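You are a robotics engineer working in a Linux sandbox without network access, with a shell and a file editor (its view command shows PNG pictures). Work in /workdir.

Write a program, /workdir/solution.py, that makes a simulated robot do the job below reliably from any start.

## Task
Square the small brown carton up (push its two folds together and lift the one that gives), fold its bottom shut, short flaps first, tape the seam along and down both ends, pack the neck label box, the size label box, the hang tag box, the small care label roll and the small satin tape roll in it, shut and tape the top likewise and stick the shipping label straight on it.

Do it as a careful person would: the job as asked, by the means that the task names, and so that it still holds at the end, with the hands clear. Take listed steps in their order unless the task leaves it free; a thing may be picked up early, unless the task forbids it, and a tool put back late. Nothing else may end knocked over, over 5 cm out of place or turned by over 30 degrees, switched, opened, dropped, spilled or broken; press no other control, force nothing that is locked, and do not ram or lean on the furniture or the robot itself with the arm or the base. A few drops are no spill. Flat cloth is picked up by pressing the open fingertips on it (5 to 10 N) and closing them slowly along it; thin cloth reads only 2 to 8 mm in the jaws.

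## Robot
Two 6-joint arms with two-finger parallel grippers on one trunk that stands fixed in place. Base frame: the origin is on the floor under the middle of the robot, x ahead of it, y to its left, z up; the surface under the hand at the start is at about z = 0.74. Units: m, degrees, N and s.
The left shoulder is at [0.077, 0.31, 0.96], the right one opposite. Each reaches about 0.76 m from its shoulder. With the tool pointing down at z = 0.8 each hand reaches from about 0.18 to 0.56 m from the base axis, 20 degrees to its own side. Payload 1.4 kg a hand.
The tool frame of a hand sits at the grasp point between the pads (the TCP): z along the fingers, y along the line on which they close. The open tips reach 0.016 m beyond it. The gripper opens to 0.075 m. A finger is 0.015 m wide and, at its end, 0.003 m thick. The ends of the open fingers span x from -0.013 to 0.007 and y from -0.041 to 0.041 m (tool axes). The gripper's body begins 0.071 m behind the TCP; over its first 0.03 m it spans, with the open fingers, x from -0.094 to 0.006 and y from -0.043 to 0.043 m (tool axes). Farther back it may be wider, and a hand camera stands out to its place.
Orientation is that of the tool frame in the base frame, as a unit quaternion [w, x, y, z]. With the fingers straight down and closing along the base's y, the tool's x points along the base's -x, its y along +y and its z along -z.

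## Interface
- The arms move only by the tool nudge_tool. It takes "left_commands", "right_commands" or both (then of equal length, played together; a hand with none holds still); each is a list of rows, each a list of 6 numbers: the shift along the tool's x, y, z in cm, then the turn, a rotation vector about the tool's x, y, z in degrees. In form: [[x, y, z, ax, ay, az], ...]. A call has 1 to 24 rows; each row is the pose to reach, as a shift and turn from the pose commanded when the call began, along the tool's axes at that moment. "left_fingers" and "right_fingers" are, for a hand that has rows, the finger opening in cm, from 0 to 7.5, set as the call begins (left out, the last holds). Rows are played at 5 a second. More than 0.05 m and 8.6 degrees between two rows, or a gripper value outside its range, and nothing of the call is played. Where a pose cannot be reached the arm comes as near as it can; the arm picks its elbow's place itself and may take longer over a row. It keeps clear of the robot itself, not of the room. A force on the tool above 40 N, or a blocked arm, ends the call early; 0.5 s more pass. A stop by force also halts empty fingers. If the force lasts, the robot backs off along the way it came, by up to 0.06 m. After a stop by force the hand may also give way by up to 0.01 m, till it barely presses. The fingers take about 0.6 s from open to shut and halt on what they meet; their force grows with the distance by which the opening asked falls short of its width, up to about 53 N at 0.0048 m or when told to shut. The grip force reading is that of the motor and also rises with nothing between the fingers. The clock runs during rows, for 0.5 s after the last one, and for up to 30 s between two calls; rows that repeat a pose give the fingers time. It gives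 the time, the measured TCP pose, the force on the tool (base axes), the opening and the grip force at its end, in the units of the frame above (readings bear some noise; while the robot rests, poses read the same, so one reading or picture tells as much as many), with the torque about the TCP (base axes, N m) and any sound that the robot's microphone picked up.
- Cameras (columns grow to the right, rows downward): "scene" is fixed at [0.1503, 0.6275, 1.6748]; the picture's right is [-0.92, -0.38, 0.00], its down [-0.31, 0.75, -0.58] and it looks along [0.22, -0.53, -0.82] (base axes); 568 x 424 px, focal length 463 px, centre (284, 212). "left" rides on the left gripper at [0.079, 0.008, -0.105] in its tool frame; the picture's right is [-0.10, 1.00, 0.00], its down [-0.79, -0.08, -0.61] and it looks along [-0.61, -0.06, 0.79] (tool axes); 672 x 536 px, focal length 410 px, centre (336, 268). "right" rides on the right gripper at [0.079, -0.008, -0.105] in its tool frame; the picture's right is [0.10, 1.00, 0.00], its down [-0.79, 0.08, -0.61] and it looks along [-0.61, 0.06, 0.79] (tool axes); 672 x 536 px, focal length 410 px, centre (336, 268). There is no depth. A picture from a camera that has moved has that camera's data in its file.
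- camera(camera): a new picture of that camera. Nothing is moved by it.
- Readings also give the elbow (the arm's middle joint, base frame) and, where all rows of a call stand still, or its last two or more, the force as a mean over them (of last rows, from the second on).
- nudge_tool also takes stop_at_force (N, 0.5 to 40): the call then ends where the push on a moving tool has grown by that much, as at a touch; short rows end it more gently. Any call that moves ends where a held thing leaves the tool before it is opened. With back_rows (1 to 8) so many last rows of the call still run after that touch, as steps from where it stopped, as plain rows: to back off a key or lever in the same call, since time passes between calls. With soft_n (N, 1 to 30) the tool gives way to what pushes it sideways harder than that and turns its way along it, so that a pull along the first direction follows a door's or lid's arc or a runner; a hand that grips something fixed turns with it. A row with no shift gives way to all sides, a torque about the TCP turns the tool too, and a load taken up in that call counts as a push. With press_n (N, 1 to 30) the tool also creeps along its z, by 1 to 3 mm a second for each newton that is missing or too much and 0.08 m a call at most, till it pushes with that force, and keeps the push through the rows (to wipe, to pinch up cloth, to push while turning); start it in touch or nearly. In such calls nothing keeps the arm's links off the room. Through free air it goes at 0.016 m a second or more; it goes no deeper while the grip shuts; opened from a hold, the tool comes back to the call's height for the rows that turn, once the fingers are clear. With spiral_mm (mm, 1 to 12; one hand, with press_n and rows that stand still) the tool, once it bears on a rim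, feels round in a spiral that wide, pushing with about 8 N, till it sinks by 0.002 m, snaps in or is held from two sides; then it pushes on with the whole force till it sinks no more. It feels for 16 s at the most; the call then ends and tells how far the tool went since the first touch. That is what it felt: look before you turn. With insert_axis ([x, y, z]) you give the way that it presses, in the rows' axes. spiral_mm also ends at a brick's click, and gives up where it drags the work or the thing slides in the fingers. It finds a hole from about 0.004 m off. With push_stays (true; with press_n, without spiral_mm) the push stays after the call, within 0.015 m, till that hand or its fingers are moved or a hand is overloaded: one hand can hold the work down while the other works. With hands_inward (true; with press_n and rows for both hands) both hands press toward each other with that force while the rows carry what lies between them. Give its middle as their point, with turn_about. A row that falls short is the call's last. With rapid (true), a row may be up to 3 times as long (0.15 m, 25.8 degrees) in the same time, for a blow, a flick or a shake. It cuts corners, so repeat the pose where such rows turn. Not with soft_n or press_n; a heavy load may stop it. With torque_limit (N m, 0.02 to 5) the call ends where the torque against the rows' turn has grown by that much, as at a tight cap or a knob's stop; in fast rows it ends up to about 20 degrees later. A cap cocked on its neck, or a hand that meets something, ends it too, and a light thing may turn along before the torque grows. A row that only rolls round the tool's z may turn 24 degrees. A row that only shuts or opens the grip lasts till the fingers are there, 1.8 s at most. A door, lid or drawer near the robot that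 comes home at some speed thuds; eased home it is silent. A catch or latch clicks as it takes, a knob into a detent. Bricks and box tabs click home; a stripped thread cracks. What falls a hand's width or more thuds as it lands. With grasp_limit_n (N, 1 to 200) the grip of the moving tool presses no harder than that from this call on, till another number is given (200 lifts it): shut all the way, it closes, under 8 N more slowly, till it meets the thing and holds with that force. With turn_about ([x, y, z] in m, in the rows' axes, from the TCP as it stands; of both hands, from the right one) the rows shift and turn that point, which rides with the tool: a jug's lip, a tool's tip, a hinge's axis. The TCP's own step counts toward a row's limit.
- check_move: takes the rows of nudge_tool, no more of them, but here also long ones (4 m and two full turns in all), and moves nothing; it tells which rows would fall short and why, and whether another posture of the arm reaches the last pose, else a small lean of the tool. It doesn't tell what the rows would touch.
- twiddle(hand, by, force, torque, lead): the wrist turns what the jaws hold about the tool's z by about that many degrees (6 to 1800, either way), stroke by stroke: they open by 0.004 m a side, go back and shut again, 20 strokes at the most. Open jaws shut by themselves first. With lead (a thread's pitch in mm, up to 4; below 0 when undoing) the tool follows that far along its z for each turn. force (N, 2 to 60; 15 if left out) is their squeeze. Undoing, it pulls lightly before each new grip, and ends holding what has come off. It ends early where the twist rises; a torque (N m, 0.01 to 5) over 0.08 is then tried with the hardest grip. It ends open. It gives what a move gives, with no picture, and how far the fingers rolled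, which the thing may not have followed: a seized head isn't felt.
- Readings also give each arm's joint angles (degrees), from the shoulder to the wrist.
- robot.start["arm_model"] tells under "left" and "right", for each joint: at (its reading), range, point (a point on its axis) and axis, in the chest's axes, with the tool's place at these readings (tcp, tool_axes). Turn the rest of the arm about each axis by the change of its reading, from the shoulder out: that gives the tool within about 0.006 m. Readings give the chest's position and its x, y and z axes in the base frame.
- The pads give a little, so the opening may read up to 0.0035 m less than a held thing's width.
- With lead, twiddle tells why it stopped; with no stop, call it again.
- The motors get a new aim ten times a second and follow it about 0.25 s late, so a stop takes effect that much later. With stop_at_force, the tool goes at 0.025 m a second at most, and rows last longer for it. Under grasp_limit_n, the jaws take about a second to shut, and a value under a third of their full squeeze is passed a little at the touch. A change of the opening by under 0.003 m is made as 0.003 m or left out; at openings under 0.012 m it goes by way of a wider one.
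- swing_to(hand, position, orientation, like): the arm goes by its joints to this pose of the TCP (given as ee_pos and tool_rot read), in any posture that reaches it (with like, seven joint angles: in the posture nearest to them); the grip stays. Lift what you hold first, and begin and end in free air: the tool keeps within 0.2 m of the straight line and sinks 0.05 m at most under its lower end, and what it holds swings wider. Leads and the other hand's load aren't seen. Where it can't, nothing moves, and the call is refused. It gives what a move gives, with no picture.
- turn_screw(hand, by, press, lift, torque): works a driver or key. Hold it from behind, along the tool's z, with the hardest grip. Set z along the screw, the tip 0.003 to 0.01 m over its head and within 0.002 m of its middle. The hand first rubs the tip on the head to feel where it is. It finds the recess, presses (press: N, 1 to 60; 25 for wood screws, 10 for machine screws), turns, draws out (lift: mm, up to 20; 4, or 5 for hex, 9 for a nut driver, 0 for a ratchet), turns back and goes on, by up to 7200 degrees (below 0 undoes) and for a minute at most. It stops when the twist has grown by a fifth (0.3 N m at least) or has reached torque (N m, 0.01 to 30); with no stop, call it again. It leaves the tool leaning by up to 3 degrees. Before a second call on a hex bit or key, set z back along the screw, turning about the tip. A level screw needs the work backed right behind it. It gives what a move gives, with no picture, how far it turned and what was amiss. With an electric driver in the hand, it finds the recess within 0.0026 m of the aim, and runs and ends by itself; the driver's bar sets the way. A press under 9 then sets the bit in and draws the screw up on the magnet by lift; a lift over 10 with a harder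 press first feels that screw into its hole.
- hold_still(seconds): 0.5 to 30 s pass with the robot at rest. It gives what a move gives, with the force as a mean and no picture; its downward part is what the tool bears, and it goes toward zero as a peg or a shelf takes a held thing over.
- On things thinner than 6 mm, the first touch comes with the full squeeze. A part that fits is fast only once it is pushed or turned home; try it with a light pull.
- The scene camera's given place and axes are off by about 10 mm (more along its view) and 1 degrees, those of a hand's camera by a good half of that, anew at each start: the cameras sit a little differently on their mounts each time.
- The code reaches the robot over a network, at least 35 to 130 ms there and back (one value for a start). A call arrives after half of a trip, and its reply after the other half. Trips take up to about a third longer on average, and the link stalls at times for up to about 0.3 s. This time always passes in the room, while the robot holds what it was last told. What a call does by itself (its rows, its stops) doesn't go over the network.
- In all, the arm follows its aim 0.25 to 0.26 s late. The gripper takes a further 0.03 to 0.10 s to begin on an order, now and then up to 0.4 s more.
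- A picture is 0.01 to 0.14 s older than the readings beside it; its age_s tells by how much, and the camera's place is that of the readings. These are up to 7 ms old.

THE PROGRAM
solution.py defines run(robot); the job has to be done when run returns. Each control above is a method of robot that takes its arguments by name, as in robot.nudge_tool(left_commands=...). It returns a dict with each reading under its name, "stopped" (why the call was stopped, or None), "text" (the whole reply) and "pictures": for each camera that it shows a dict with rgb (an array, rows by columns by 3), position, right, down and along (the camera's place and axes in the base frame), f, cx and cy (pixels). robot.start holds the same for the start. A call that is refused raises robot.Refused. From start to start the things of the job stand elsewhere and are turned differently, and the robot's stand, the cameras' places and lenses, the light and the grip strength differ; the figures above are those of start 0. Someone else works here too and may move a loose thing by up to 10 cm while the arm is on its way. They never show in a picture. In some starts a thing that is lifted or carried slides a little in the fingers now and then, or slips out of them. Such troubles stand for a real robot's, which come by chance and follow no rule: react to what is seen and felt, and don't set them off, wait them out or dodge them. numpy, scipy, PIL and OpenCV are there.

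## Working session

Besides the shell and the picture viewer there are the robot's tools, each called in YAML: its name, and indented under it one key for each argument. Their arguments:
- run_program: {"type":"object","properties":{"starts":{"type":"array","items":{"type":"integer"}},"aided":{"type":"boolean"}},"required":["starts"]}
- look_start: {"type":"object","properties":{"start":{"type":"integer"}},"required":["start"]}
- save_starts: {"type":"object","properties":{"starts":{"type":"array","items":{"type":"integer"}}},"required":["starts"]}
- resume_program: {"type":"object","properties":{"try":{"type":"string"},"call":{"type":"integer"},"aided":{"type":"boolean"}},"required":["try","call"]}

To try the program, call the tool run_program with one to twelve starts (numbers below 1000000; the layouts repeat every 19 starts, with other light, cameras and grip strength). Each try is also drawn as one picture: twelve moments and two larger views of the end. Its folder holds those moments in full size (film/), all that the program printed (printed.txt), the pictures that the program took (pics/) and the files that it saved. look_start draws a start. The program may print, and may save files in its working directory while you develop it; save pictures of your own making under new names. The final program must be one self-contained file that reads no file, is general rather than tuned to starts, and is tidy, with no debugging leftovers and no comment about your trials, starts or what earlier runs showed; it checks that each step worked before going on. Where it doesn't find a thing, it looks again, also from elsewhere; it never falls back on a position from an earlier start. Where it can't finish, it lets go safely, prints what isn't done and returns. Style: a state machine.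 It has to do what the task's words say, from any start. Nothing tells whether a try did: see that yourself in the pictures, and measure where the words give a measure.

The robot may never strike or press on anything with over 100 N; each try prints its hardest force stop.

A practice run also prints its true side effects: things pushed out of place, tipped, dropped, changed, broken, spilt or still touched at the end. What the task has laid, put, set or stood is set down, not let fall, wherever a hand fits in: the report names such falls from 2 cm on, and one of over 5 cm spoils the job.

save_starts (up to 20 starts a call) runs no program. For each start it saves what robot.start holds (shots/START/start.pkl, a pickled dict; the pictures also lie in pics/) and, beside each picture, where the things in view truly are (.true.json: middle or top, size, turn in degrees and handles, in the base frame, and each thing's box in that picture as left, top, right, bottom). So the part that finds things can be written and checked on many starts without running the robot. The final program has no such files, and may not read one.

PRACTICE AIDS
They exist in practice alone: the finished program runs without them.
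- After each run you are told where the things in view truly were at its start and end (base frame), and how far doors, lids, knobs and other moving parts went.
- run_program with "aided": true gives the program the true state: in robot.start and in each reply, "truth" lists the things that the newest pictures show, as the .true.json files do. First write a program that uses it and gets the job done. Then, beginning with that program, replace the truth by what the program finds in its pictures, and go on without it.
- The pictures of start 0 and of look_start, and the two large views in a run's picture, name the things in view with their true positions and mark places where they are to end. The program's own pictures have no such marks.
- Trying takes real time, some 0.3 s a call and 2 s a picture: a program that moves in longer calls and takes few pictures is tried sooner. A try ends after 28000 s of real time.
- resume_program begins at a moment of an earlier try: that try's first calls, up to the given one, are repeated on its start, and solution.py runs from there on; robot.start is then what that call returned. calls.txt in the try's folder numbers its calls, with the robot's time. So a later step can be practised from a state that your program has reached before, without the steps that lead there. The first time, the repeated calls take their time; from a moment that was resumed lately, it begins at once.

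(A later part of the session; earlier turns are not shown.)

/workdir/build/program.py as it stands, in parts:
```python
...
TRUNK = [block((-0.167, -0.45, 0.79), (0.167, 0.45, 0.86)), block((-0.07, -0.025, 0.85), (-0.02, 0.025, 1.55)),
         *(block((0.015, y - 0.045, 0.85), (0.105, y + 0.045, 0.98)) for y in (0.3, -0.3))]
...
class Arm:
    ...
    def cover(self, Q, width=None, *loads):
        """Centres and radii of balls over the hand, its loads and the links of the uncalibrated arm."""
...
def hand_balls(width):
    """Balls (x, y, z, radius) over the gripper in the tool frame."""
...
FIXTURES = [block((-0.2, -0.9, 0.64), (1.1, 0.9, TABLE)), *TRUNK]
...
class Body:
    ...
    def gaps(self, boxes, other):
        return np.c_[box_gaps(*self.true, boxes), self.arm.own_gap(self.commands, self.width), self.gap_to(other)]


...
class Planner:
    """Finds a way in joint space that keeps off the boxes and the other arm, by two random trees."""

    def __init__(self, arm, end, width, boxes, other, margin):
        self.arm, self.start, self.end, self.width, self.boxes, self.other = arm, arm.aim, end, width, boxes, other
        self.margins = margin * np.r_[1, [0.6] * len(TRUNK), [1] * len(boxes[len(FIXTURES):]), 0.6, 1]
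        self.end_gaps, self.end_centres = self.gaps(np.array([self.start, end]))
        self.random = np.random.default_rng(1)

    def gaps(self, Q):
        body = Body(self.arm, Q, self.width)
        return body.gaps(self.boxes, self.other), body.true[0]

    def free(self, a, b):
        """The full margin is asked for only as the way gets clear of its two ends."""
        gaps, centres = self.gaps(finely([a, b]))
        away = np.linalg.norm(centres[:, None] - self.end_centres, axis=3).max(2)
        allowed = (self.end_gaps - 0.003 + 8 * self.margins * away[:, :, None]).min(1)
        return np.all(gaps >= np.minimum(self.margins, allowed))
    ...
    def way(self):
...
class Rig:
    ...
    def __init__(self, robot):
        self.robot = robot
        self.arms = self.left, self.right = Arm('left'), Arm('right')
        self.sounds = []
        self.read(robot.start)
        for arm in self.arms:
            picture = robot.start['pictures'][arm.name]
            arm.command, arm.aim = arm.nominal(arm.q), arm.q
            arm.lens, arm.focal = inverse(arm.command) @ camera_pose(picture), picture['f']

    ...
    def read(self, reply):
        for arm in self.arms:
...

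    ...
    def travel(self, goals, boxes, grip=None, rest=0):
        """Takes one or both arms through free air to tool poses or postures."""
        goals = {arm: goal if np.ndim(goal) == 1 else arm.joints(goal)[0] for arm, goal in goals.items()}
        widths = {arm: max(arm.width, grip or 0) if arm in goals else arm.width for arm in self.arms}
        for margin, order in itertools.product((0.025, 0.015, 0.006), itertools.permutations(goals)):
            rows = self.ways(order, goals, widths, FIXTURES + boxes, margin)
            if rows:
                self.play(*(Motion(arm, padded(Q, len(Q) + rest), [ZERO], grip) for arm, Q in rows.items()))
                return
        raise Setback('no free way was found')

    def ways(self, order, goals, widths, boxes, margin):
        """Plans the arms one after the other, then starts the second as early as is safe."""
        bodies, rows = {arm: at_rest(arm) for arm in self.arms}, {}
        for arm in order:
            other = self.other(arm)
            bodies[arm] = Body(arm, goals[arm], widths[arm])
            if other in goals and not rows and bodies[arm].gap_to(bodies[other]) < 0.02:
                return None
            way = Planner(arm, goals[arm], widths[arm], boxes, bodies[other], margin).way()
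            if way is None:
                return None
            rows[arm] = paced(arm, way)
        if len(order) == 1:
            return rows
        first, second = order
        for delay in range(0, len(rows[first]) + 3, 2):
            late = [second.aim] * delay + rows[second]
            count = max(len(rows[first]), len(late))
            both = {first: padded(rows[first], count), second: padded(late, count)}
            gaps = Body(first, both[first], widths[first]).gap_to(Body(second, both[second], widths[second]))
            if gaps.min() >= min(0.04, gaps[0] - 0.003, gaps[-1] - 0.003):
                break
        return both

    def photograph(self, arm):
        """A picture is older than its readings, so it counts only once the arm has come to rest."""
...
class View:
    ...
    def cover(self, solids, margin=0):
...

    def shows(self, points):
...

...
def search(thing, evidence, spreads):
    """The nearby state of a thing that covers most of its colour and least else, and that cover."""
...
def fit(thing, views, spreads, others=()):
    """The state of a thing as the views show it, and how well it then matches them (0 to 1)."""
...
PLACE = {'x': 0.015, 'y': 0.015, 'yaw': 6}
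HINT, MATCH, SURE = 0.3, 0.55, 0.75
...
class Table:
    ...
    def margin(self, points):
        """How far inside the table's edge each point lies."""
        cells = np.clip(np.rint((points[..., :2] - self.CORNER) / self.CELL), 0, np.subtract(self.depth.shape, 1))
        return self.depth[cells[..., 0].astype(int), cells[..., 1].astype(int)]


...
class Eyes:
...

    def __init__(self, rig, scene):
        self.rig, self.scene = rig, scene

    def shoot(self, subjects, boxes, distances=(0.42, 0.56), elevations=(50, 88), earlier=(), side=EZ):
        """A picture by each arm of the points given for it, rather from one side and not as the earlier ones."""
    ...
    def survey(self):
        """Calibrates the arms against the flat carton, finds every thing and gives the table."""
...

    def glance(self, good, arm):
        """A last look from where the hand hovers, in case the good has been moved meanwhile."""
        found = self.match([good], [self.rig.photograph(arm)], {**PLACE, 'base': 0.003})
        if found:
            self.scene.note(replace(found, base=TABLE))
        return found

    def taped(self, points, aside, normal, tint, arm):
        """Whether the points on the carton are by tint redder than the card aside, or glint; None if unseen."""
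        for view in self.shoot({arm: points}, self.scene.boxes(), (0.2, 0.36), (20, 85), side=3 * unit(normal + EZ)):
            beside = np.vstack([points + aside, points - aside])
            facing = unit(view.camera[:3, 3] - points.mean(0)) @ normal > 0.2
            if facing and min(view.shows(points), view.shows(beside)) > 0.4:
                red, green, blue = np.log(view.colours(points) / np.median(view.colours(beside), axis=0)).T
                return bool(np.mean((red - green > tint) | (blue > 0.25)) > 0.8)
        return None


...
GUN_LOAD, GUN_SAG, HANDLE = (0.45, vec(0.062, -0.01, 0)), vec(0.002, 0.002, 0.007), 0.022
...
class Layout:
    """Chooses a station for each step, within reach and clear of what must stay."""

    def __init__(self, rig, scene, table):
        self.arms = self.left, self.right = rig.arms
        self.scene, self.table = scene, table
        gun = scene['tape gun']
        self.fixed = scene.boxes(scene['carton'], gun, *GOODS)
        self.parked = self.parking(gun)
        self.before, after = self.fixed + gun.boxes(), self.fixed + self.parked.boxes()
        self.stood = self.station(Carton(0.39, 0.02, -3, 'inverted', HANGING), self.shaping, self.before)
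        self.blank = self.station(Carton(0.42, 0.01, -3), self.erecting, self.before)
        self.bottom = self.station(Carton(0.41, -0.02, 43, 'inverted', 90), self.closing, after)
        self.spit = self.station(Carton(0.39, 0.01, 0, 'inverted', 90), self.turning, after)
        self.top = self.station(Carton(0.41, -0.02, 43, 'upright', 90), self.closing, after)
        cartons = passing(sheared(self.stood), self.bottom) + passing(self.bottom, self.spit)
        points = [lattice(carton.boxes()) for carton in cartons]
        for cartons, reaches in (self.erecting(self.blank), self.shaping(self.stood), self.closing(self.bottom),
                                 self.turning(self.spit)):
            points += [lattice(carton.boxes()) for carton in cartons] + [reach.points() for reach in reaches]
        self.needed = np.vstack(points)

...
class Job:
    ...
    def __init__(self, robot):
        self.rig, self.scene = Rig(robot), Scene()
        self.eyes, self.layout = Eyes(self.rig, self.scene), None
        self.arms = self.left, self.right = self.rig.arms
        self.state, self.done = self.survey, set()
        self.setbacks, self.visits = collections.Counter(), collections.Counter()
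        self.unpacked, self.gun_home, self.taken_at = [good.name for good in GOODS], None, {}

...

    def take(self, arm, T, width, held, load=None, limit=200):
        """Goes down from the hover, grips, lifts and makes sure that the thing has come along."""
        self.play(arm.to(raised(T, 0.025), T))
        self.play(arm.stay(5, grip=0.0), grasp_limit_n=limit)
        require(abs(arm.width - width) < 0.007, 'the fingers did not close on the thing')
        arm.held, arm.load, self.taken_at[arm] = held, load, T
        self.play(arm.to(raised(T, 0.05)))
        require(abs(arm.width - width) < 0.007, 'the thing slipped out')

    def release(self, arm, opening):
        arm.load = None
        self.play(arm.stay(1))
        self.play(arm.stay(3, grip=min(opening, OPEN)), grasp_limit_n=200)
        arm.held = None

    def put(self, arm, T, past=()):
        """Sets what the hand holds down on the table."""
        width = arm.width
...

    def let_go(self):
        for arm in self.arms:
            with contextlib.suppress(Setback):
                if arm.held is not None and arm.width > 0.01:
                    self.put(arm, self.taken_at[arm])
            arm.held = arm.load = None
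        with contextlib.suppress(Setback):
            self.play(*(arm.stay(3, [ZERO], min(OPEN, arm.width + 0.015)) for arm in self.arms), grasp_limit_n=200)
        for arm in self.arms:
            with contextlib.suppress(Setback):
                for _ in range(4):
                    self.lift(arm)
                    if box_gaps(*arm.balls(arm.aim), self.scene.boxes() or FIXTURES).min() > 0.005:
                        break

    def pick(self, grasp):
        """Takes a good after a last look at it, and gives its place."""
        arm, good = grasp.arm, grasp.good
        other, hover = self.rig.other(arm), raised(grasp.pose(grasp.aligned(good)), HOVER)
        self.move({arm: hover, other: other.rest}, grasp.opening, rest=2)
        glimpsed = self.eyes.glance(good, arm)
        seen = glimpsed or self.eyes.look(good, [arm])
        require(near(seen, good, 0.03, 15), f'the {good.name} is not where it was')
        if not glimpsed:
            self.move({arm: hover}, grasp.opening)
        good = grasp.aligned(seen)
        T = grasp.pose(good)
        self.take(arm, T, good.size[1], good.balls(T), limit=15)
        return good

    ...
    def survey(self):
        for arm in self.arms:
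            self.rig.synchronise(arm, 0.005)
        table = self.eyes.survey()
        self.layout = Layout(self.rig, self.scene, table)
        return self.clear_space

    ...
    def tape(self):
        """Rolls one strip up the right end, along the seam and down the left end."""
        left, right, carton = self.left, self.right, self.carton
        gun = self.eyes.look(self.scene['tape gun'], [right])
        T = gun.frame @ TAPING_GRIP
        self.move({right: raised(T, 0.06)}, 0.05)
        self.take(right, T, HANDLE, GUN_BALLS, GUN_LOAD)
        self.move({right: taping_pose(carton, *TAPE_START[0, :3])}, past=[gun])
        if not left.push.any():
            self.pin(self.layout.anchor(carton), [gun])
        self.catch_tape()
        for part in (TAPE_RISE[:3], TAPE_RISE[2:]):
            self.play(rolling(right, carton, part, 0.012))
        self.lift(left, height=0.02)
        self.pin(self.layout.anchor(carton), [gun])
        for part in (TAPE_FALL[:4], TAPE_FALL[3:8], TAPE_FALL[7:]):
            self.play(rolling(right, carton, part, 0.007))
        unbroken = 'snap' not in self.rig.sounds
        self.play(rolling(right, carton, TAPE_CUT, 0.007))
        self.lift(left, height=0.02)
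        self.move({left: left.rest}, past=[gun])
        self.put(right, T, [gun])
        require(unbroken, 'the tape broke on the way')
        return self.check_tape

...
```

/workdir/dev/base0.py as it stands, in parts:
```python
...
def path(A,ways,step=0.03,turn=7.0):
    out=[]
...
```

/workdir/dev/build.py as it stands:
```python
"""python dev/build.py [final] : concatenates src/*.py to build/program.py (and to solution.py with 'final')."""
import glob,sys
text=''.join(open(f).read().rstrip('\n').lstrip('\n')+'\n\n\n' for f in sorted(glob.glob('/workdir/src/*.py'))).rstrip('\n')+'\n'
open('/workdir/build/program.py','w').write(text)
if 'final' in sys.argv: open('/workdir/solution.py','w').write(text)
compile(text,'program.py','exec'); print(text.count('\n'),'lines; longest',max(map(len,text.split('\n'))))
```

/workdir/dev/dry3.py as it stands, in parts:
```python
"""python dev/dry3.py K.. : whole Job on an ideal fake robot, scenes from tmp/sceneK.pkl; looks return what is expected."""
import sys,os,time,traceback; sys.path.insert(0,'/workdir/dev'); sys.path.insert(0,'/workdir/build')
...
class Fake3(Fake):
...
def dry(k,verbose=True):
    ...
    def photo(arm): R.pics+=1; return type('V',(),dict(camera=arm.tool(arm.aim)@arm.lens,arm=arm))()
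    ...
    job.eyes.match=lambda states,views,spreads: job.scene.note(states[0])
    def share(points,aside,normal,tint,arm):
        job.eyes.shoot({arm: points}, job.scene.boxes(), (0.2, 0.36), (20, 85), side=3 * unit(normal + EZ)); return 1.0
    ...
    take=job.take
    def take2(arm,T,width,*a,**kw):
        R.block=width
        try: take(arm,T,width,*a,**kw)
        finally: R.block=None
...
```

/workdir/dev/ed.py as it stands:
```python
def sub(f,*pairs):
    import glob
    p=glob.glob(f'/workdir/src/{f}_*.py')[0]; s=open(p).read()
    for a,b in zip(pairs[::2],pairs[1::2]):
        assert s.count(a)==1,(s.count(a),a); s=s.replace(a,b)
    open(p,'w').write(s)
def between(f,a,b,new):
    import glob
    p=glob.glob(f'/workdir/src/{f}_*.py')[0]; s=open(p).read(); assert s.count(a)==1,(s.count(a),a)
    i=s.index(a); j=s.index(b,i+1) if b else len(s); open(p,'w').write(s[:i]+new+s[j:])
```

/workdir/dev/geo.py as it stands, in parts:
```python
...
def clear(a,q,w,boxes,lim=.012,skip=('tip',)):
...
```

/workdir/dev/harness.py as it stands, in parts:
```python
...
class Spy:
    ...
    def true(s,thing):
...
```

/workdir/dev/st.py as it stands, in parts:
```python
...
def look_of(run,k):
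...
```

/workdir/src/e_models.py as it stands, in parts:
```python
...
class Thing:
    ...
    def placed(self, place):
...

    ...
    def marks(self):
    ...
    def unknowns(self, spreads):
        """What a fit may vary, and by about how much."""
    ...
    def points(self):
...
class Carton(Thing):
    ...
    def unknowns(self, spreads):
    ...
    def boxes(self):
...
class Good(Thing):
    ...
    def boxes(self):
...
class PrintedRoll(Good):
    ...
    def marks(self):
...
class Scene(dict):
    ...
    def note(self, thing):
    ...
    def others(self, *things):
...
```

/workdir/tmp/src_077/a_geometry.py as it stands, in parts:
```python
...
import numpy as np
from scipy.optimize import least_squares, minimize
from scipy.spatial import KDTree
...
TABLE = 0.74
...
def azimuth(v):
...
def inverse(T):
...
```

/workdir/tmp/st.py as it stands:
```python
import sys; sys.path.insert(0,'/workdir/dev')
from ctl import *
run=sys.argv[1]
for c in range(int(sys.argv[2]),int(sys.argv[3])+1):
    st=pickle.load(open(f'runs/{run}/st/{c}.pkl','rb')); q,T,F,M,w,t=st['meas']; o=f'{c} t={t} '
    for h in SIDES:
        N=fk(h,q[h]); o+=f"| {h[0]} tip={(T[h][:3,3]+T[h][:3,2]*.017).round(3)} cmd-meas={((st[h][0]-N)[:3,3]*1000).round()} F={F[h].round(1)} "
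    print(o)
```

```bash
cd /workdir && cat > tmp/gl.py <<'EOF'
import sys,re,glob; sys.path.insert(0,'/workdir/dev')
from st import *
for d in sorted(glob.glob('/workdir/runs/077*')):
    L=open(d+'/log.txt').read().split('\n'); run=d.split('/')[-1]
    for i,l in enumerate(L):
        m=re.search(r' fit q([\d.]+) (neck|size|hang|care|satin).*?\|(.*)\[ov(\d+)\]',l)
        if m and re.search(r'(pick/travel|relocate/put/lift)',L[i-1]) and 'look' not in L[i-1]:
            thing,r,views,sc,job=look_of(run,int(m[4]))
            print(run[9:],m[2],m[1],'%.2f'%views[0].shows(thing.points()),'%.2f'%((views[0].cover(thing.marks())&views[0].clear).sum()/max(1,views[0].cover(thing.marks()).sum())),'P' if 'pick' in L[i-1] else 'R',m[3].split(' tilt')[0].strip(),end=' | ')
    print()
EOF
python tmp/gl.py
```

```text
1 neck 0.92 0.75 1.00 P err (-0,-2) z757 -0 | 1 neck 0.91 0.75 1.00 R err (-4,-1) z757 1 | 1 size 0.90 1.00 1.00 P err (-5,-1) z755 0 | 1 size 0.91 0.75 1.00 R err (-7,0) z755 -0 | 1 hang 0.72 0.75 1.00 P err (-2,4) z758 0 | 1 hang 0.41 0.75 1.00 R err (-7,8) z758 7 | 1 neck 0.81 0.75 1.00 P err (-6,-2) z757 1 | 1 size 0.59 1.00 1.00 P err (-10,-0) z755 -0 | 1 size 0.00 1.00 1.00 R err (-6,-6) z755 0 | 1 size 0.92 0.75 1.00 P err (-3,-0) z755 1 | 1 hang 0.37 0.62 1.00 P err (57,48) z758 -23 | 1 hang 0.42 0.75 1.00 P err (-6,4) z758 -1 | 1 hang 0.00 0.75 1.00 R err (-8,8) z758 1 | 1 hang 0.00 0.75 1.00 P err (-9,3) z758 1 | 1 hang 0.00 0.88 1.00 P err (-83,255) z18 -5 | 1 hang 0.00 0.75 1.00 P err (-83,255) z18 -5 | 
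12 neck 0.94 1.00 1.00 P err (-5,2) z757 1 | 12 neck 0.93 1.00 1.00 R err (-11,3) z757 1 | 12 care 0.87 1.00 1.00 P err (-3,4) z756 48 | 12 care 0.88 1.00 1.00 R err (-7,5) z756 50 | 
13 neck 0.94 1.00 1.00 P err (-11,0) z757 0 | 13 neck 0.93 1.00 1.00 R err (-12,-3) z757 1 | 13 care 0.00 1.00 1.00 P err (-9,2) z756 89 | 13 care 0.88 1.00 1.00 R err (-9,-2) z756 89 | 13 neck 0.90 0.75 1.00 P err (-12,-3) z757 1 | 13 size 0.91 0.75 1.00 P err (-12,0) z755 -0 | 13 hang 0.93 0.88 1.00 P err (-15,1) z758 1 | 13 hang 0.56 0.75 1.00 R err (-13,-2) z758 0 | 13 hang 0.82 0.50 1.00 P err (-9,1) z758 0 | 13 care 0.87 1.00 1.00 P err (-9,-4) z756 89 | 13 satin 0.91 1.00 1.00 P err (-8,-2) z756 85 | 
17 hang 0.93 0.88 1.00 P err (-2,-2) z758 1 | 17 hang 0.90 0.62 1.00 R err (-1,-2) z758 0 | 17 care 0.87 1.00 1.00 P err (-1,1) z756 75 | 17 care 0.87 1.00 1.00 R err (-1,-2) z756 76 | 17 satin 0.83 1.00 1.00 P err (-2,1) z756 4 | 17 satin 0.85 1.00 1.00 P err (-4,-1) z756 1 | 17 satin 0.89 1.00 1.00 R err (-3,-1) z756 1 | 
2 neck 0.91 1.00 1.00 P err (-0,-0) z757 0 | 2 neck 0.93 1.00 1.00 R err (-0,-1) z757 -0 | 2 care 0.88 1.00 1.00 P err (2,1) z756 48 | 2 care 0.88 1.00 1.00 R err (2,-0) z756 48 | 2 neck 0.91 0.62 1.00 P err (-1,-3) z757 -0 | 2 size 0.91 0.75 1.00 P err (2,-3) z755 -1 | 2 hang 0.93 0.50 1.00 P err (1,0) z758 0 | 2 care 0.88 1.00 1.00 P err (3,-1) z756 47 | 2 satin 0.91 1.00 1.00 P err (-0,-1) z756 -68 | 2 satin 0.92 1.00 1.00 R err (-0,-2) z756 -68 | 2 satin 0.88 1.00 1.00 P err (1,-2) z756 22 | 
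4 neck 0.87 0.50 1.00 P err (-6,-7) z757 -1 | 4 neck 0.88 0.50 1.00 R err (-8,-5) z757 -0 | 4 hang 0.92 1.00 1.00 P err (-10,-4) z758 -0 | 4 hang 0.93 1.00 1.00 R err (-9,-4) z758 -0 | 4 satin 0.88 1.00 1.00 P err (-9,-2) z756 18 | 4 satin 0.87 1.00 1.00 R err (-10,-4) z756 19 | 4 neck 0.22 0.75 1.00 P err (-7,-8) z757 -0 | 4 size 0.91 0.75 1.00 P err (-9,-7) z755 -1 | 4 hang 0.91 0.50 1.00 P err (-7,-2) z758 -0 | 4 care 0.87 1.00 1.00 P err (-6,-5) z756 43 | 4 satin 0.88 1.00 1.00 P err (-8,-4) z756 -72 | 
6 neck 0.94 1.00 1.00 P err (1,2) z757 1 | 6 neck 0.88 0.88 1.00 R err (0,-3) z757 -0 | 6 satin 0.84 1.00 1.00 P err (4,-1) z756 -39 | 6 satin 0.84 1.00 1.00 R err (-1,-0) z756 -38 | 
8 neck 0.92 1.00 1.00 P err (2,2) z757 -1 | 8 neck 0.93 1.00 1.00 R err (0,-4) z757 -0 | 8 size 0.89 0.88 1.00 P err (-2,-3) z755 0 | 8 size 0.82 0.75 1.00 R err (-3,-1) z755 -1 | 8 hang 0.61 1.00 1.00 P err (-5,-4) z758 -0 | 8 hang 0.49 0.75 1.00 R err (-7,5) z758 16 | 8 hang 0.77 1.00 1.00 P err (-3,-1) z758 1 | 8 hang 0.76 0.75 1.00 R err (-6,-7) z758 -0 | 8 care 0.00 1.00 1.00 P err (81,22) z756 19 | 8 care 0.88 1.00 1.00 P err (1,-4) z756 14 | 8 care 0.87 1.00 1.00 R err (1,-3) z756 16 | 8 satin 0.90 1.00 1.00 P err (-1,-0) z756 81 | 8 satin 0.89 0.92 1.00 R err (1,-3) z756 81 | 
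```

```bash
cd /workdir && cat src/g_fitting.py | sed -n 1,140p; grep -n "fit q0.00\|fit q0.22\|fit q0.4" runs/077_start{1,13,4}/log.txt | cut -c1-150; cat dev/ov.py
```

```text
# -------------------------------------------------------------------------------- fitting models to pictures

def filled(mask):
    """Each patch of a mask grown to its hull, so that print and labels on a thing count as part of it."""
    mask = cv2.morphologyEx(mask.astype(np.uint8), cv2.MORPH_OPEN, disc(1))
    for contour in cv2.findContours(cv2.dilate(mask, disc(2)), cv2.RETR_EXTERNAL, cv2.CHAIN_APPROX_SIMPLE)[0]:
        patch = cv2.drawContours(np.zeros_like(mask), [contour], 0, 1, -1) & mask
        cv2.fillConvexPoly(mask, cv2.convexHull(cv2.findNonZero(patch)), 1)
    return mask > 0


def closed(mask):
    """A mask with its holes and narrow gaps filled."""
    mask = cv2.morphologyEx(mask.astype(np.uint8), cv2.MORPH_CLOSE, disc(4))
    cv2.drawContours(mask, cv2.findContours(mask, cv2.RETR_EXTERNAL, cv2.CHAIN_APPROX_SIMPLE)[0], -1, 1, -1)
    return cv2.morphologyEx(mask, cv2.MORPH_OPEN, disc(2)) > 0


class Evidence:
    """What one picture says about a thing: 1 where it shows it, -1 where it does not, 0 where it cannot tell."""

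    def __init__(self, view, thing, others=()):
        self.view = view
        hiding = [solid for other in others if not isinstance(other, thing.supports) for solid in other.solids()]
        unknown = ~view.clear | view.cover(hiding, 3)
        wanted = view.has(thing.colour) & ~unknown
        if isinstance(thing, Label):
            wanted = closed(wanted)
        else:
            unknown |= view.has(Colour.DARK)
        if isinstance(thing, (Good, Board)):
            wanted = filled(wanted)
        self.score = np.where(wanted, 1, np.where(unknown, 0, -1)).astype(np.int8)
        self.coarse = cv2.resize(self.score.astype(np.float32), None, fx=0.5, fy=0.5, interpolation=cv2.INTER_AREA)

    def amount(self, point, radius):
        """How many pixels show the colour near a point."""
        return (self.view.cover([point + radius * SPHERE]) & (self.score > 0)).sum()

    def overlap(self, solids):
        mask = silhouette([self.view.pixels(solid) for solid in solids], 0.5)
        return cv2.mean(self.coarse, mask)[0] * cv2.countNonZero(mask)

    def edges(self, solids, camera, reach):
        """Samples of the model's outline that the picture could show, and the nearest edge to each."""
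        pixels = [project(camera, self.view.focal, solid) for solid in solids]
        flat, samples, first = np.vstack(pixels), [], 0
        for own in pixels:
            hull = cv2.convexHull(own.astype(np.float32), returnPoints=False).ravel() + first
            for i, j in zip(hull, np.roll(hull, -1)):
                count = int(min(math.dist(flat[i], flat[j]), 900) / 6 + 0.7)
                samples += [(i, j, (k + 0.5) / count) for k in range(count)]
            first += len(own)
        i, j, t = np.reshape(samples, (-1, 3)).T
        i, j, t = i.astype(int), j.astype(int), t[:, None]
        way = flat[j] - flat[i]
        at, normal = flat[i] + way * t, unit(way[:, ::-1] * (1, -1))
        outer = lookup(silhouette(pixels), at[:, None] + normal[:, None] * vec(2, 4)[:, None]).max(1) == 0
        offsets = np.arange(-reach - 4, reach + 5)
        profile = lookup(self.score, at[:, None] + normal[:, None] * offsets[:, None]).astype(int)
        windows = np.lib.stride_tricks.sliding_window_view(profile, 9, axis=1)
        step = windows @ (0, 1, 1, 1, 0, -1, -1, -1, -1)
        best = np.argmax(np.where(step >= 5, step - 0.2 * np.abs(offsets[4:-4]), -99), axis=1)
        found = outer & (step.max(1) >= 5)
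        testable = outer & (found | np.all(profile[:, reach:reach + 9:4] != 0, axis=1))
        near = at[found] + normal[found] * offsets[4:-4][best[found], None]
        return Edges(i[found], j[found], t[found], normal[found], self.sharpened(near, normal[found]), testable.sum())

    def sharpened(self, pixels, normals):
        """Moves each point along its normal to where the colour is halfway between inside and outside."""
        if not len(pixels):
            return pixels
        places = (pixels[:, None] + normals[:, None] * np.linspace(-3.5, 3.5, 15)[:, None]).astype(np.float32)
        colours = cv2.remap(self.view.rgb, places[..., 0], places[..., 1], cv2.INTER_LINEAR).astype(float)
        colours -= 0.8 * colours.mean(2, keepdims=True)
        inside, outside = colours[:, :3].mean(1, keepdims=True), colours[:, -3:].mean(1, keepdims=True)
        share = ((colours - outside) * (inside - outside)).sum(2) / (((inside - outside) ** 2).sum(2) + 1)
        return pixels + normals * (np.clip(share, 0, 1).sum(1, keepdims=True) / 2 - 3.75)


@dataclass
class Edges:
    """Edge points of a picture, each tied to a place between two corners of the model."""
    first: np.ndarray
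    second: np.ndarray
    share: np.ndarray
    normals: np.ndarray
    pixels: np.ndarray
    testable: int

    def misses(self, corner_pixels):
        a, b = corner_pixels[self.first], corner_pixels[self.second]
        return ((a + (b - a) * self.share - self.pixels) * self.normals).sum(1)


STAGES = ((18, 7.0), (9, 3.5), (5, 2.0), (3, 1.2))


def adjust(misses, x, scale):
    """Robust least squares for unknowns whose prior is zero with unit spread; also what the data tell of them."""
    for _ in range(3):
        r = misses(x)
        J = np.column_stack([(misses(x + 1e-3 * e) - r) / 1e-3 for e in np.eye(len(x))])
        weights = 1 / ((1 + (r / scale) ** 2) * scale) ** 2
        information = J.T @ (J * weights[:, None])
        x = x - np.linalg.solve(information + np.eye(len(x)), J.T @ (weights * r) + x)
    return x, information


def varied(thing, spreads, x):
    return replace(thing, **{key: getattr(thing, key) + spread * float(v)
                             for (key, spread), v in zip(spreads.items(), x)})


def search(thing, evidence, spreads):
    """The nearby state of a thing that covers most of its colour and least else, and that cover."""
    def cost(x):
        solids = varied(thing, spreads, x).marks()
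        return -sum(item.overlap(solids) for item in evidence) / size + 0.01 * x @ x

    size = 1 + sum(item.view.cover(thing.marks()).sum() for item in evidence) / 4
    count = len(spreads)
    simplex = np.vstack([np.zeros(count), np.eye(count)]) - 0.3
    result = minimize(cost, simplex[0], method='Nelder-Mead',
                      options={'initial_simplex': simplex, 'xatol': 0.04, 'fatol': 0.004, 'maxfev': 50 * count})
    return varied(thing, spreads, result.x), -result.fun * size


def refine(thing, evidence, spreads, start=None):
    """Fits a thing's outline to the edges; also the share of the outline that then lies on an edge."""
    def misses(x):
        points = varied(thing, spreads, x).points()
        slips = 1.5 * x[len(spreads):].reshape(-1, 2)
        return np.concatenate([found.misses(item.view.pixels(points) + slip)
                               for item, found, slip in zip(evidence, edges, slips)])

    x = np.r_[[(getattr(start or thing, key) - getattr(thing, key)) / spread for key, spread in spreads.items()],
              np.zeros(2 * len(evidence))]
runs/077_start1/log.txt:70: 96   154     fit q0.41 hang tag box (724,-161) 18.4 | err (-7,8) z758 7 tilt 0 [ov14]
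runs/077_start1/log.txt:270:319   600     fit q0.00 size label box (560,0) 89.0 | err (-6,-6) z755 0 tilt 0 [ov36]
runs/077_start1/log.txt:303:348   668     fit q0.42 hang tag box (723,-158) 26.0 | err (-6,4) z758 -1 tilt 0 [ov45]
runs/077_start1/log.txt:316:362   691     fit q0.00 hang tag box (660,0) 3.4 | err (-8,8) z758 1 tilt 0 [ov48]
runs/077_start1/log.txt:322:368   703     fit q0.00 hang tag box (661,5) 3.6 | err (-9,3) z758 1 tilt 0 [ov51]
runs/077_start1/log.txt:342:386   743     fit q0.00 hang tag box (657,8) 3.4 | err (-83,255) z18 -5 tilt 0 [ov55]
runs/077_start1/log.txt:345:388   747     fit q0.00 hang tag box (657,8) 3.4 | err (-83,255) z18 -5 tilt 0 [ov57]
runs/077_start1/log.txt:348:390   750     fit q0.00 hang tag box (657,8) 3.4 | err (-83,255) z18 -5 tilt 0 [ov59]
runs/077_start1/log.txt:381:421   806     fit q0.00 hang tag box (657,8) 3.4 | err (-83,255) z18 -5 tilt 0 [ov73]
runs/077_start1/log.txt:384:423   811     fit q0.00 hang tag box (657,8) 3.4 | err (-83,255) z18 -5 tilt 0 [ov75]
runs/077_start1/log.txt:387:425   814     fit q0.00 hang tag box (657,8) 3.4 | err (-83,255) z18 -5 tilt 0 [ov77]
runs/077_start13/log.txt:47: 58   100     fit q0.00 care label roll (683,93) -18.4 | err (-9,2) z756 89 tilt 0 [ov10]
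runs/077_start13/log.txt:423:448   857     fit q0.00 shipping label (707,-253) -13.7 | err (-9,2) z815 -0 tilt 0 [ov51]
runs/077_start4/log.txt:301:381   609     fit q0.00 tape gun (316,-469) 43.5 | err (121,-7) z769 32 tilt 0 [ov39]
runs/077_start4/log.txt:371:479   756     fit q0.22 neck label box (238,481) 75.4 | err (-7,-8) z757 -0 tilt 0 [ov44]
import sys; sys.path.insert(0,'/workdir/dev')
from st import *
ims=[]
for a in sys.argv[1:]:
    run,k=a.split(':'); run=run.replace('_','_start')
    thing,r,views,sc,job=look_of(run,k)
    for v in views[:2]: ims+=[overlay(v,[r[0]]),overlay(v,[],classes(v))]
sheet(ims,4,.6)
```

```bash
cd /workdir && python dev/ov.py 077_1:36 077_1:48 077_13:10 077_4:44 && sed -n 140,170p src/g_fitting.py
```

```text
              np.zeros(2 * len(evidence))]
    for reach, scale in STAGES:
        solids = varied(thing, spreads, x).marks()
        edges = [item.edges(solids, item.view.camera, reach + 2) for item in evidence]
        x = adjust(misses, x, scale)[0]
    ranges = [math.dist(item.view.camera[:3, 3], thing.at(0, 0, 0)) for item in evidence]
    tolerance = np.repeat(np.maximum(2, 0.7 / np.array(ranges)), [len(found.first) for found in edges])
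    matched = (np.abs(misses(x)) < tolerance).sum()
    return varied(thing, spreads, x), matched / (8 + sum(found.testable for found in edges))


def fit(thing, views, spreads, others=()):
    """The state of a thing as the views show it, and how well it then matches them (0 to 1)."""
    def matters(other, view):
        nearer = math.dist(other.at(0, 0, 0), view.camera[:3, 3]) < math.dist(thing.at(0, 0, 0), view.camera[:3, 3])
        return nearer or (other.colour | other.other_colours) & thing.colour

    evidence = [Evidence(view, thing, [other for other in others if matters(other, view)]) for view in views]
    return refine(thing, evidence, spreads, search(thing, evidence, spreads)[0])


# --------------------------------------------------------------------------------------------- calibration

ARM_SPREADS = np.r_[1, 1, 1.5, 3.5, 3.5, 3.5, [0.01] * 3, [0.6] * 3, [0.006] * 3, [0.7] * 3]
SIGHTING_SPREADS = vec(0.03, 0.03, 0.03, 6, 6, 6)
SIGHTING_NOISE = vec(0.0006, 0.0006, 0.0006, 0.12, 0.12, 0.12)
TIP_CORNER = vec(0.005, 0.0025, 0.017)


def nudge(x):
    return pose(turned(x[3:6]), x[:3])
```

View /workdir/tmp/m.png

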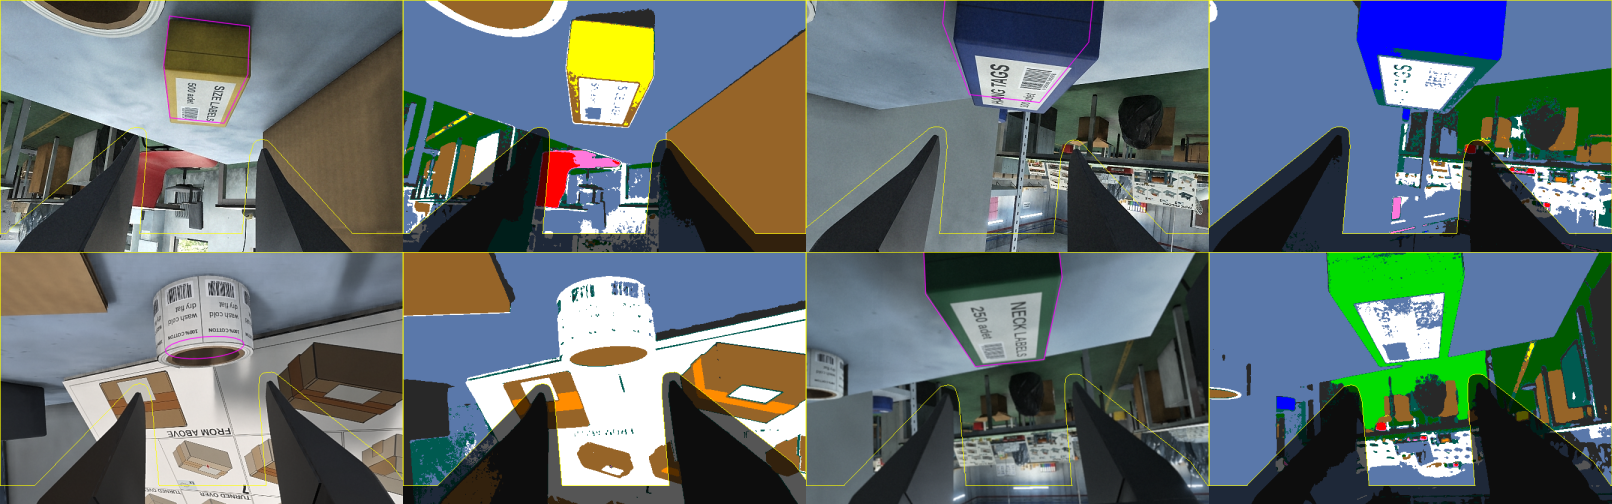

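```bash
cd /workdir && head -30 src/a_geometry.py && cat > tmp/e1.py <<'EOF'
import sys; sys.path.insert(0,'/workdir/dev')
from ed import *
between('h','    def glance(self','    def taped(','''    def glance(self, good, arm):
        """A last look from where the hand hovers, in case the good has been moved meanwhile; None if unsure."""
        spreads = good.unknowns({**PLACE, 'base': 0.003})
        found, quality = fit(good, [self.rig.photograph(arm)], spreads, self.scene.others(good))
        if quality < SURE:
            return None
        self.scene.note(replace(found, base=TABLE))
        return found

''')
sub('h','''        cells = np.clip(np.rint((points[..., :2] - self.CORNER) / self.CELL), 0, np.subtract(self.depth.shape, 1))
        return self.depth[cells[..., 0].astype(int), cells[..., 1].astype(int)]
''','''        cells = (points[..., :2] - self.CORNER) / self.CELL
        return map_coordinates(self.depth, cells.reshape(-1, 2).T, order=1, mode='nearest').reshape(cells.shape[:-1])
''')
sub('c','''    """Finds a way in joint space that keeps off the boxes and the other arm, by two random trees."""

    def __init__(self, arm, end, width, boxes, other, margin):
        self.arm, self.start, self.end, self.width, self.boxes, self.other = arm, arm.aim, end, width, boxes, other
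        self.margins = margin * np.r_[1, [0.6] * len(TRUNK), [1] * len(boxes[len(FIXTURES):]), 0.6, 1]
''','''    """Finds a way in joint space that keeps off the boxes and the other arm, by two random trees.

    If a table is given, what the hand holds is kept over it.
    """

    def __init__(self, arm, end, width, boxes, other, margin, table):
        self.arm, self.start, self.end, self.width, self.boxes, self.other = arm, arm.aim, end, width, boxes, other
        self.table = table if arm.held is not None else None
        self.margins = margin * np.r_[1, [0.6] * len(TRUNK), [1] * len(boxes[len(FIXTURES):]), 0.6, 1, 1]
''','''        return body.gaps(self.boxes, self.other), body.true[0]
''','''        inside = np.ones(len(Q))
        if self.table:
            held = body.true[0][:, len(hand_balls(0.0)):][:, :len(self.arm.held)]
            inside = self.table.margin(held.mean(1)) / 2
        return np.c_[body.gaps(self.boxes, self.other), inside], body.true[0]
''')
sub('d','''        self.sounds = []
''','''        self.sounds, self.table = [], None
''','''        for margin, order in itertools.product((0.025, 0.015, 0.006), itertools.permutations(goals)):
            rows = self.ways(order, goals, widths, FIXTURES + boxes, margin)
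''','''        cares = ((0.025, self.table), (0.015, self.table), (0.006, None))
        for care, order in itertools.product(cares, itertools.permutations(goals)):
            rows = self.ways(order, goals, widths, FIXTURES + boxes, care)
''','''    def ways(self, order, goals, widths, boxes, margin):''','''    def ways(self, order, goals, widths, boxes, care):''',
'''boxes, bodies[other], margin).way()''','''boxes, bodies[other], *care).way()''')
sub('k','''        table = self.eyes.survey()
        self.layout = Layout(self.rig, self.scene, table)
''','''        self.rig.table = self.eyes.survey()
        self.layout = Layout(self.rig, self.scene)
''','''self.unpacked, self.gun_home, self.taken_at = ''','''self.unpacked, self.gun_home, self.taken = ''',
'''    def take(self, arm, T, width, held, load=None, limit=200):''','''    def take(self, arm, thing, T, width, held, load=None, limit=200):''',
'''arm.held, arm.load, self.taken_at[arm] = held, load, T''','''arm.held, arm.load, self.taken[arm] = held, load, (thing, T)''',
'''                if arm.held is not None and arm.width > 0.01:
                    self.put(arm, self.taken_at[arm])
            arm.held = arm.load = None
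''','''                if arm in self.taken and arm.width > 0.01:
                    self.put(arm, self.taken[arm][1], self.taken[arm][:1])
            if arm in self.taken:
                thing, T = self.taken.pop(arm)
                under = arm.actual @ inverse(T) @ thing.frame
                self.scene.note(thing.placed((*under[:2, 3], azimuth(under[:3, 0]))))
            arm.held = arm.load = None
''','''    def let_go(self):
''','''    def let_go(self):
        """Puts back what the hands hold, notes where a thing that has slipped out fell, and draws the hands clear."""
''','''        arm.held = None

    def put(''','''        arm.held = None
        self.taken.pop(arm, None)

    def put(''',
'''self.take(arm, T, good.size[1]''','''self.take(arm, good, T, good.size[1]''',
'''self.take(right, T, HANDLE''','''self.take(right, gun, T, HANDLE''')
sub('j','''    def __init__(self, rig, scene, table):
        self.arms = self.left, self.right = rig.arms
        self.scene, self.table = scene, table
''','''    def __init__(self, rig, scene):
        self.arms = self.left, self.right = rig.arms
        self.scene, self.table = scene, rig.table
''')
sub('a','from scipy.optimize','from scipy.ndimage import map_coordinates\nfrom scipy.optimize')
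EOF
python tmp/e1.py && python dev/build.py && grep -n "def line\|def steps\|def blend\|def wrap" -A6 src/a_geometry.py | head -50
```

```text
"""Erects, tapes, packs and labels a small carton with two light arms.

The program is a state machine (class Job). Every state looks at the work with a hand camera, acts, and
checks the outcome before it names the next state. Lengths are metres, angles degrees, forces newtons.
All places are in a world frame in which the table top is level at TABLE; both arms are calibrated
into that frame at the start, against the flat carton.
"""
import collections
import contextlib
import enum
import functools
import itertools
import math
from dataclasses import dataclass, replace

import cv2
import numpy as np
from scipy.optimize import least_squares, minimize
from scipy.spatial import KDTree
from scipy.spatial.transform import Rotation

TABLE = 0.74
EX, EY, EZ = np.eye(3)
ZERO = np.zeros(3)
rad, deg = np.radians, np.degrees


class Setback(Exception):
    """A step could not be done or did not work."""

2705 lines; longest 119
55:def wrap(angle, period=360):
56-    return (angle + period / 2) % period - period / 2
57-
58-
59-def turned(rotvec):
60-    """Rotation matrices of rotation vectors given in degrees."""
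61-    return Rotation.from_rotvec(rad(rotvec)).as_matrix()
--
111:def blend(A, B, t):
112-    return pose(A[:3, :3] @ turned(t * rotvec(A[:3, :3].T @ B[:3, :3])), A[:3, 3] + t * (B[:3, 3] - A[:3, 3]))
113-
114-
115:def line(A, B, step=0.02, turn=6.5):
116-    distance, angle = apart(A, B)
117-    return [blend(A, B, t) for t in steps(0, 1, 1 / max(distance / step, angle / turn, 1))]
118-
119-
120:def steps(start, end, step):
121-    """Evenly spaced values after start, up to end, at most one step apart in each component."""
122-    count = max(1, math.ceil(np.max(np.abs(np.subtract(end, start)) / step) - 1e-9))
123-    return list(np.linspace(start, end, count + 1)[1:])
124-
125-
126-def down(yaw=0.0, pitch=0.0, lean=0.0):
```

```bash
cd /workdir && python - <<'EOF'
s=open('dev/dry3.py').read()
s=s.replace("def take2(arm,T,width,*a,**kw):","def take2(arm,thing,T,width,*a,**kw):").replace("try: take(arm,T,width,*a,**kw)","try: take(arm,thing,T,width,*a,**kw)")
s=s.replace("    def share(points","    job.eyes.glance=lambda good,arm: (photo(arm),job.scene.note(good))[1]\n    def share(points")
open('dev/dry3.py','w').write(s)
EOF
(time python dev/dry3.py 0 1 2 3 4 5 6 7 8 9 -q > tmp/d1.txt 2>&1) 2>&1 | grep real & (python dev/dry3.py 10 11 12 13 14 15 16 17 18 -q > tmp/d2.txt 2>&1); wait; cat tmp/d1.txt tmp/d2.txt | cut -c1-200
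```

```text
real	6m26.841s
0 blank [ 0.44  0.01 -3.  ] bottom [ 0.41  0.   43.  ] spit [0.39 0.01 0.  ] top [ 0.43 -0.02 43.  ] gun [  0.551  -0.57  -13.878] -> [ 0.5   -0.55  46.396]
0 time 807 calls 355 pics 72 done 6
1 blank [ 0.44  0.01 -3.  ] bottom [ 0.41  0.   43.  ] spit [0.39 0.01 0.  ] top [ 0.43 -0.02 43.  ] gun [ -0.012  -0.623 -58.089] -> [ 0.075 -0.7    2.148]
there is no better place for the hang tag box yet
there is no better place for the satin tape roll yet
1 time 879 calls 376 pics 76 done 6
2 blank [ 0.44  0.01 -3.  ] bottom [ 0.41  0.   43.  ] spit [0.39 0.01 0.  ] top [ 0.43 -0.02 43.  ] gun [ 0.467 -0.445 10.35 ] -> [ 0.475 -0.475 53.135]
2 time 768 calls 331 pics 66 done 6
3 blank [ 0.44  0.01 -3.  ] bottom [ 0.41  0.   43.  ] spit [0.39 0.01 0.  ] top [ 0.43 -0.02 43.  ] gun [ 0.431 -0.48   0.108] -> [ 0.375 -0.525 40.462]
3 time 783 calls 341 pics 68 done 6
4 blank [ 0.44  0.11 -3.  ] bottom [ 0.41  0.   43.  ] spit [0.39 0.01 0.  ] top [ 0.43  0.   43.  ] gun [ 0.339 -0.4   -8.125] -> [ 0.325 -0.475 42.56 ]
4 time 774 calls 339 pics 68 done 6
5 blank [ 0.44  0.01 -3.  ] bottom [ 0.41  0.   43.  ] spit [0.41 0.01 0.  ] top [ 0.43 -0.02 43.  ] gun [  0.483  -0.609 -12.786] -> [ 0.45  -0.625 36.194]
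5 time 813 calls 352 pics 70 done 6
6 blank [ 0.44  0.15 -3.  ] bottom [ 0.41  0.   43.  ] spit [0.35 0.01 0.  ] top [ 0.43  0.   43.  ] gun [ 0.331 -0.423 -7.496] -> [ 0.325 -0.475 42.56 ]
6 time 790 calls 342 pics 70 done 6
7 blank [ 0.44  0.01 -3.  ] bottom [ 0.41  0.   43.  ] spit [0.39 0.01 0.  ] top [ 0.43 -0.02 43.  ] gun [ 0.429 -0.446  9.765] -> [ 0.425 -0.475 50.385]
7 time 784 calls 340 pics 68 done 6
8 blank [ 0.46  0.05 -3.  ] bottom [ 0.43 -0.02 43.  ] spit [0.45 0.01 0.  ] top [ 0.45 -0.02 43.  ] gun [ 0.58  -0.51   5.932] -> [ 0.525 -0.5   52.727]
8 time 811 calls 356 pics 72 done 6
9 blank [ 0.44  0.07 -3.  ] bottom [ 0.41  0.   43.  ] spit [0.39 0.01 0.  ] top [ 0.43 -0.02 43.  ] gun [ 0.398 -0.297  3.329] -> [ 0.375 -0.475 46.945]
9 time 757 calls 325 pics 64 done 6
10 blank [ 0.44  0.01 -3.  ] bottom [ 0.41  0.   43.  ] spit [0.39 0.01 0.  ] top [ 0.43 -0.02 43.  ] gun [ 0.356 -0.529 -0.128] -> [ 0.35  -0.525 38.193]
10 time 788 calls 338 pics 68 done 6
11 blank [ 0.44  0.01 -3.  ] bottom [ 0.41  0.   43.  ] spit [0.39 0.01 0.  ] top [ 0.43 -0.02 43.  ] gun [  0.379  -0.491 -11.78 ] -> [ 0.35  -0.5   41.408]
11 time 813 calls 354 pics 70 done 6
12 blank [ 0.44  0.09 -3.  ] bottom [ 0.41  0.   43.  ] spit [0.37 0.01 0.  ] top [ 0.43 -0.02 43.  ] gun [ 0.448 -0.454  7.816] -> [ 0.425 -0.5   47.28 ]
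12 time 760 calls 329 pics 66 done 6
13 blank [ 0.44  0.01 -3.  ] bottom [ 0.41  0.   43.  ] spit [0.41 0.01 0.  ] top [ 0.43 -0.02 43.  ] gun [ 0.586 -0.458 12.996] -> [ 0.525 -0.5   52.727]
13 time 768 calls 331 pics 66 done 6
14 blank [ 0.44  0.01 -3.  ] bottom [ 0.41  0.   43.  ] spit [0.39 0.01 0.  ] top [ 0.43 -0.02 43.  ] gun [ 0.561 -0.455 20.519] -> [ 0.525 -0.475 55.376]
14 time 790 calls 337 pics 68 done 6
15 blank [ 0.44  0.01 -3.  ] bottom [ 0.41  0.   43.  ] spit [0.39 0.01 0.  ] top [ 0.43 -0.02 43.  ] gun [  0.539  -0.412 -12.826] -> [ 0.525 -0.475 55.376]
15 time 768 calls 326 pics 66 done 6
16 blank [ 0.44  0.01 -3.  ] bottom [ 0.41  0.   43.  ] spit [0.41 0.01 0.  ] top [ 0.43 -0.02 43.  ] gun [ 0.545 -0.497 -8.666] -> [ 0.5   -0.5   51.556]
16 time 786 calls 338 pics 68 done 6
17 blank [ 0.44  0.01 -3.  ] bottom [ 0.41  0.   43.  ] spit [0.39 0.01 0.  ] top [ 0.43 -0.02 43.  ] gun [ 0.403 -0.58  15.421] -> [ 0.4   -0.575 37.033]
17 time 801 calls 347 pics 70 done 6
18 blank [ 0.44  0.11 -3.  ] bottom [ 0.41  0.   43.  ] spit [0.35 0.01 0.  ] top [ 0.43 -0.02 43.  ] gun [ 0.428 -0.455 10.842] -> [ 0.425 -0.475 50.385]
18 time 766 calls 332 pics 66 done 6
```

```bash
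cd /workdir && cat dev/stub.py && cat > solution.py <<'EOF'
import sys; sys.path.insert(0,'/workdir/dev')
import harness
def run(robot): harness.run(robot, most=7)
EOF
cp solution.py dev/stub.py; cp -r src tmp/src_080
```

```text
import sys; sys.path.insert(0,'/workdir/dev')
import harness
def run(robot): harness.run(robot, most=4)
```

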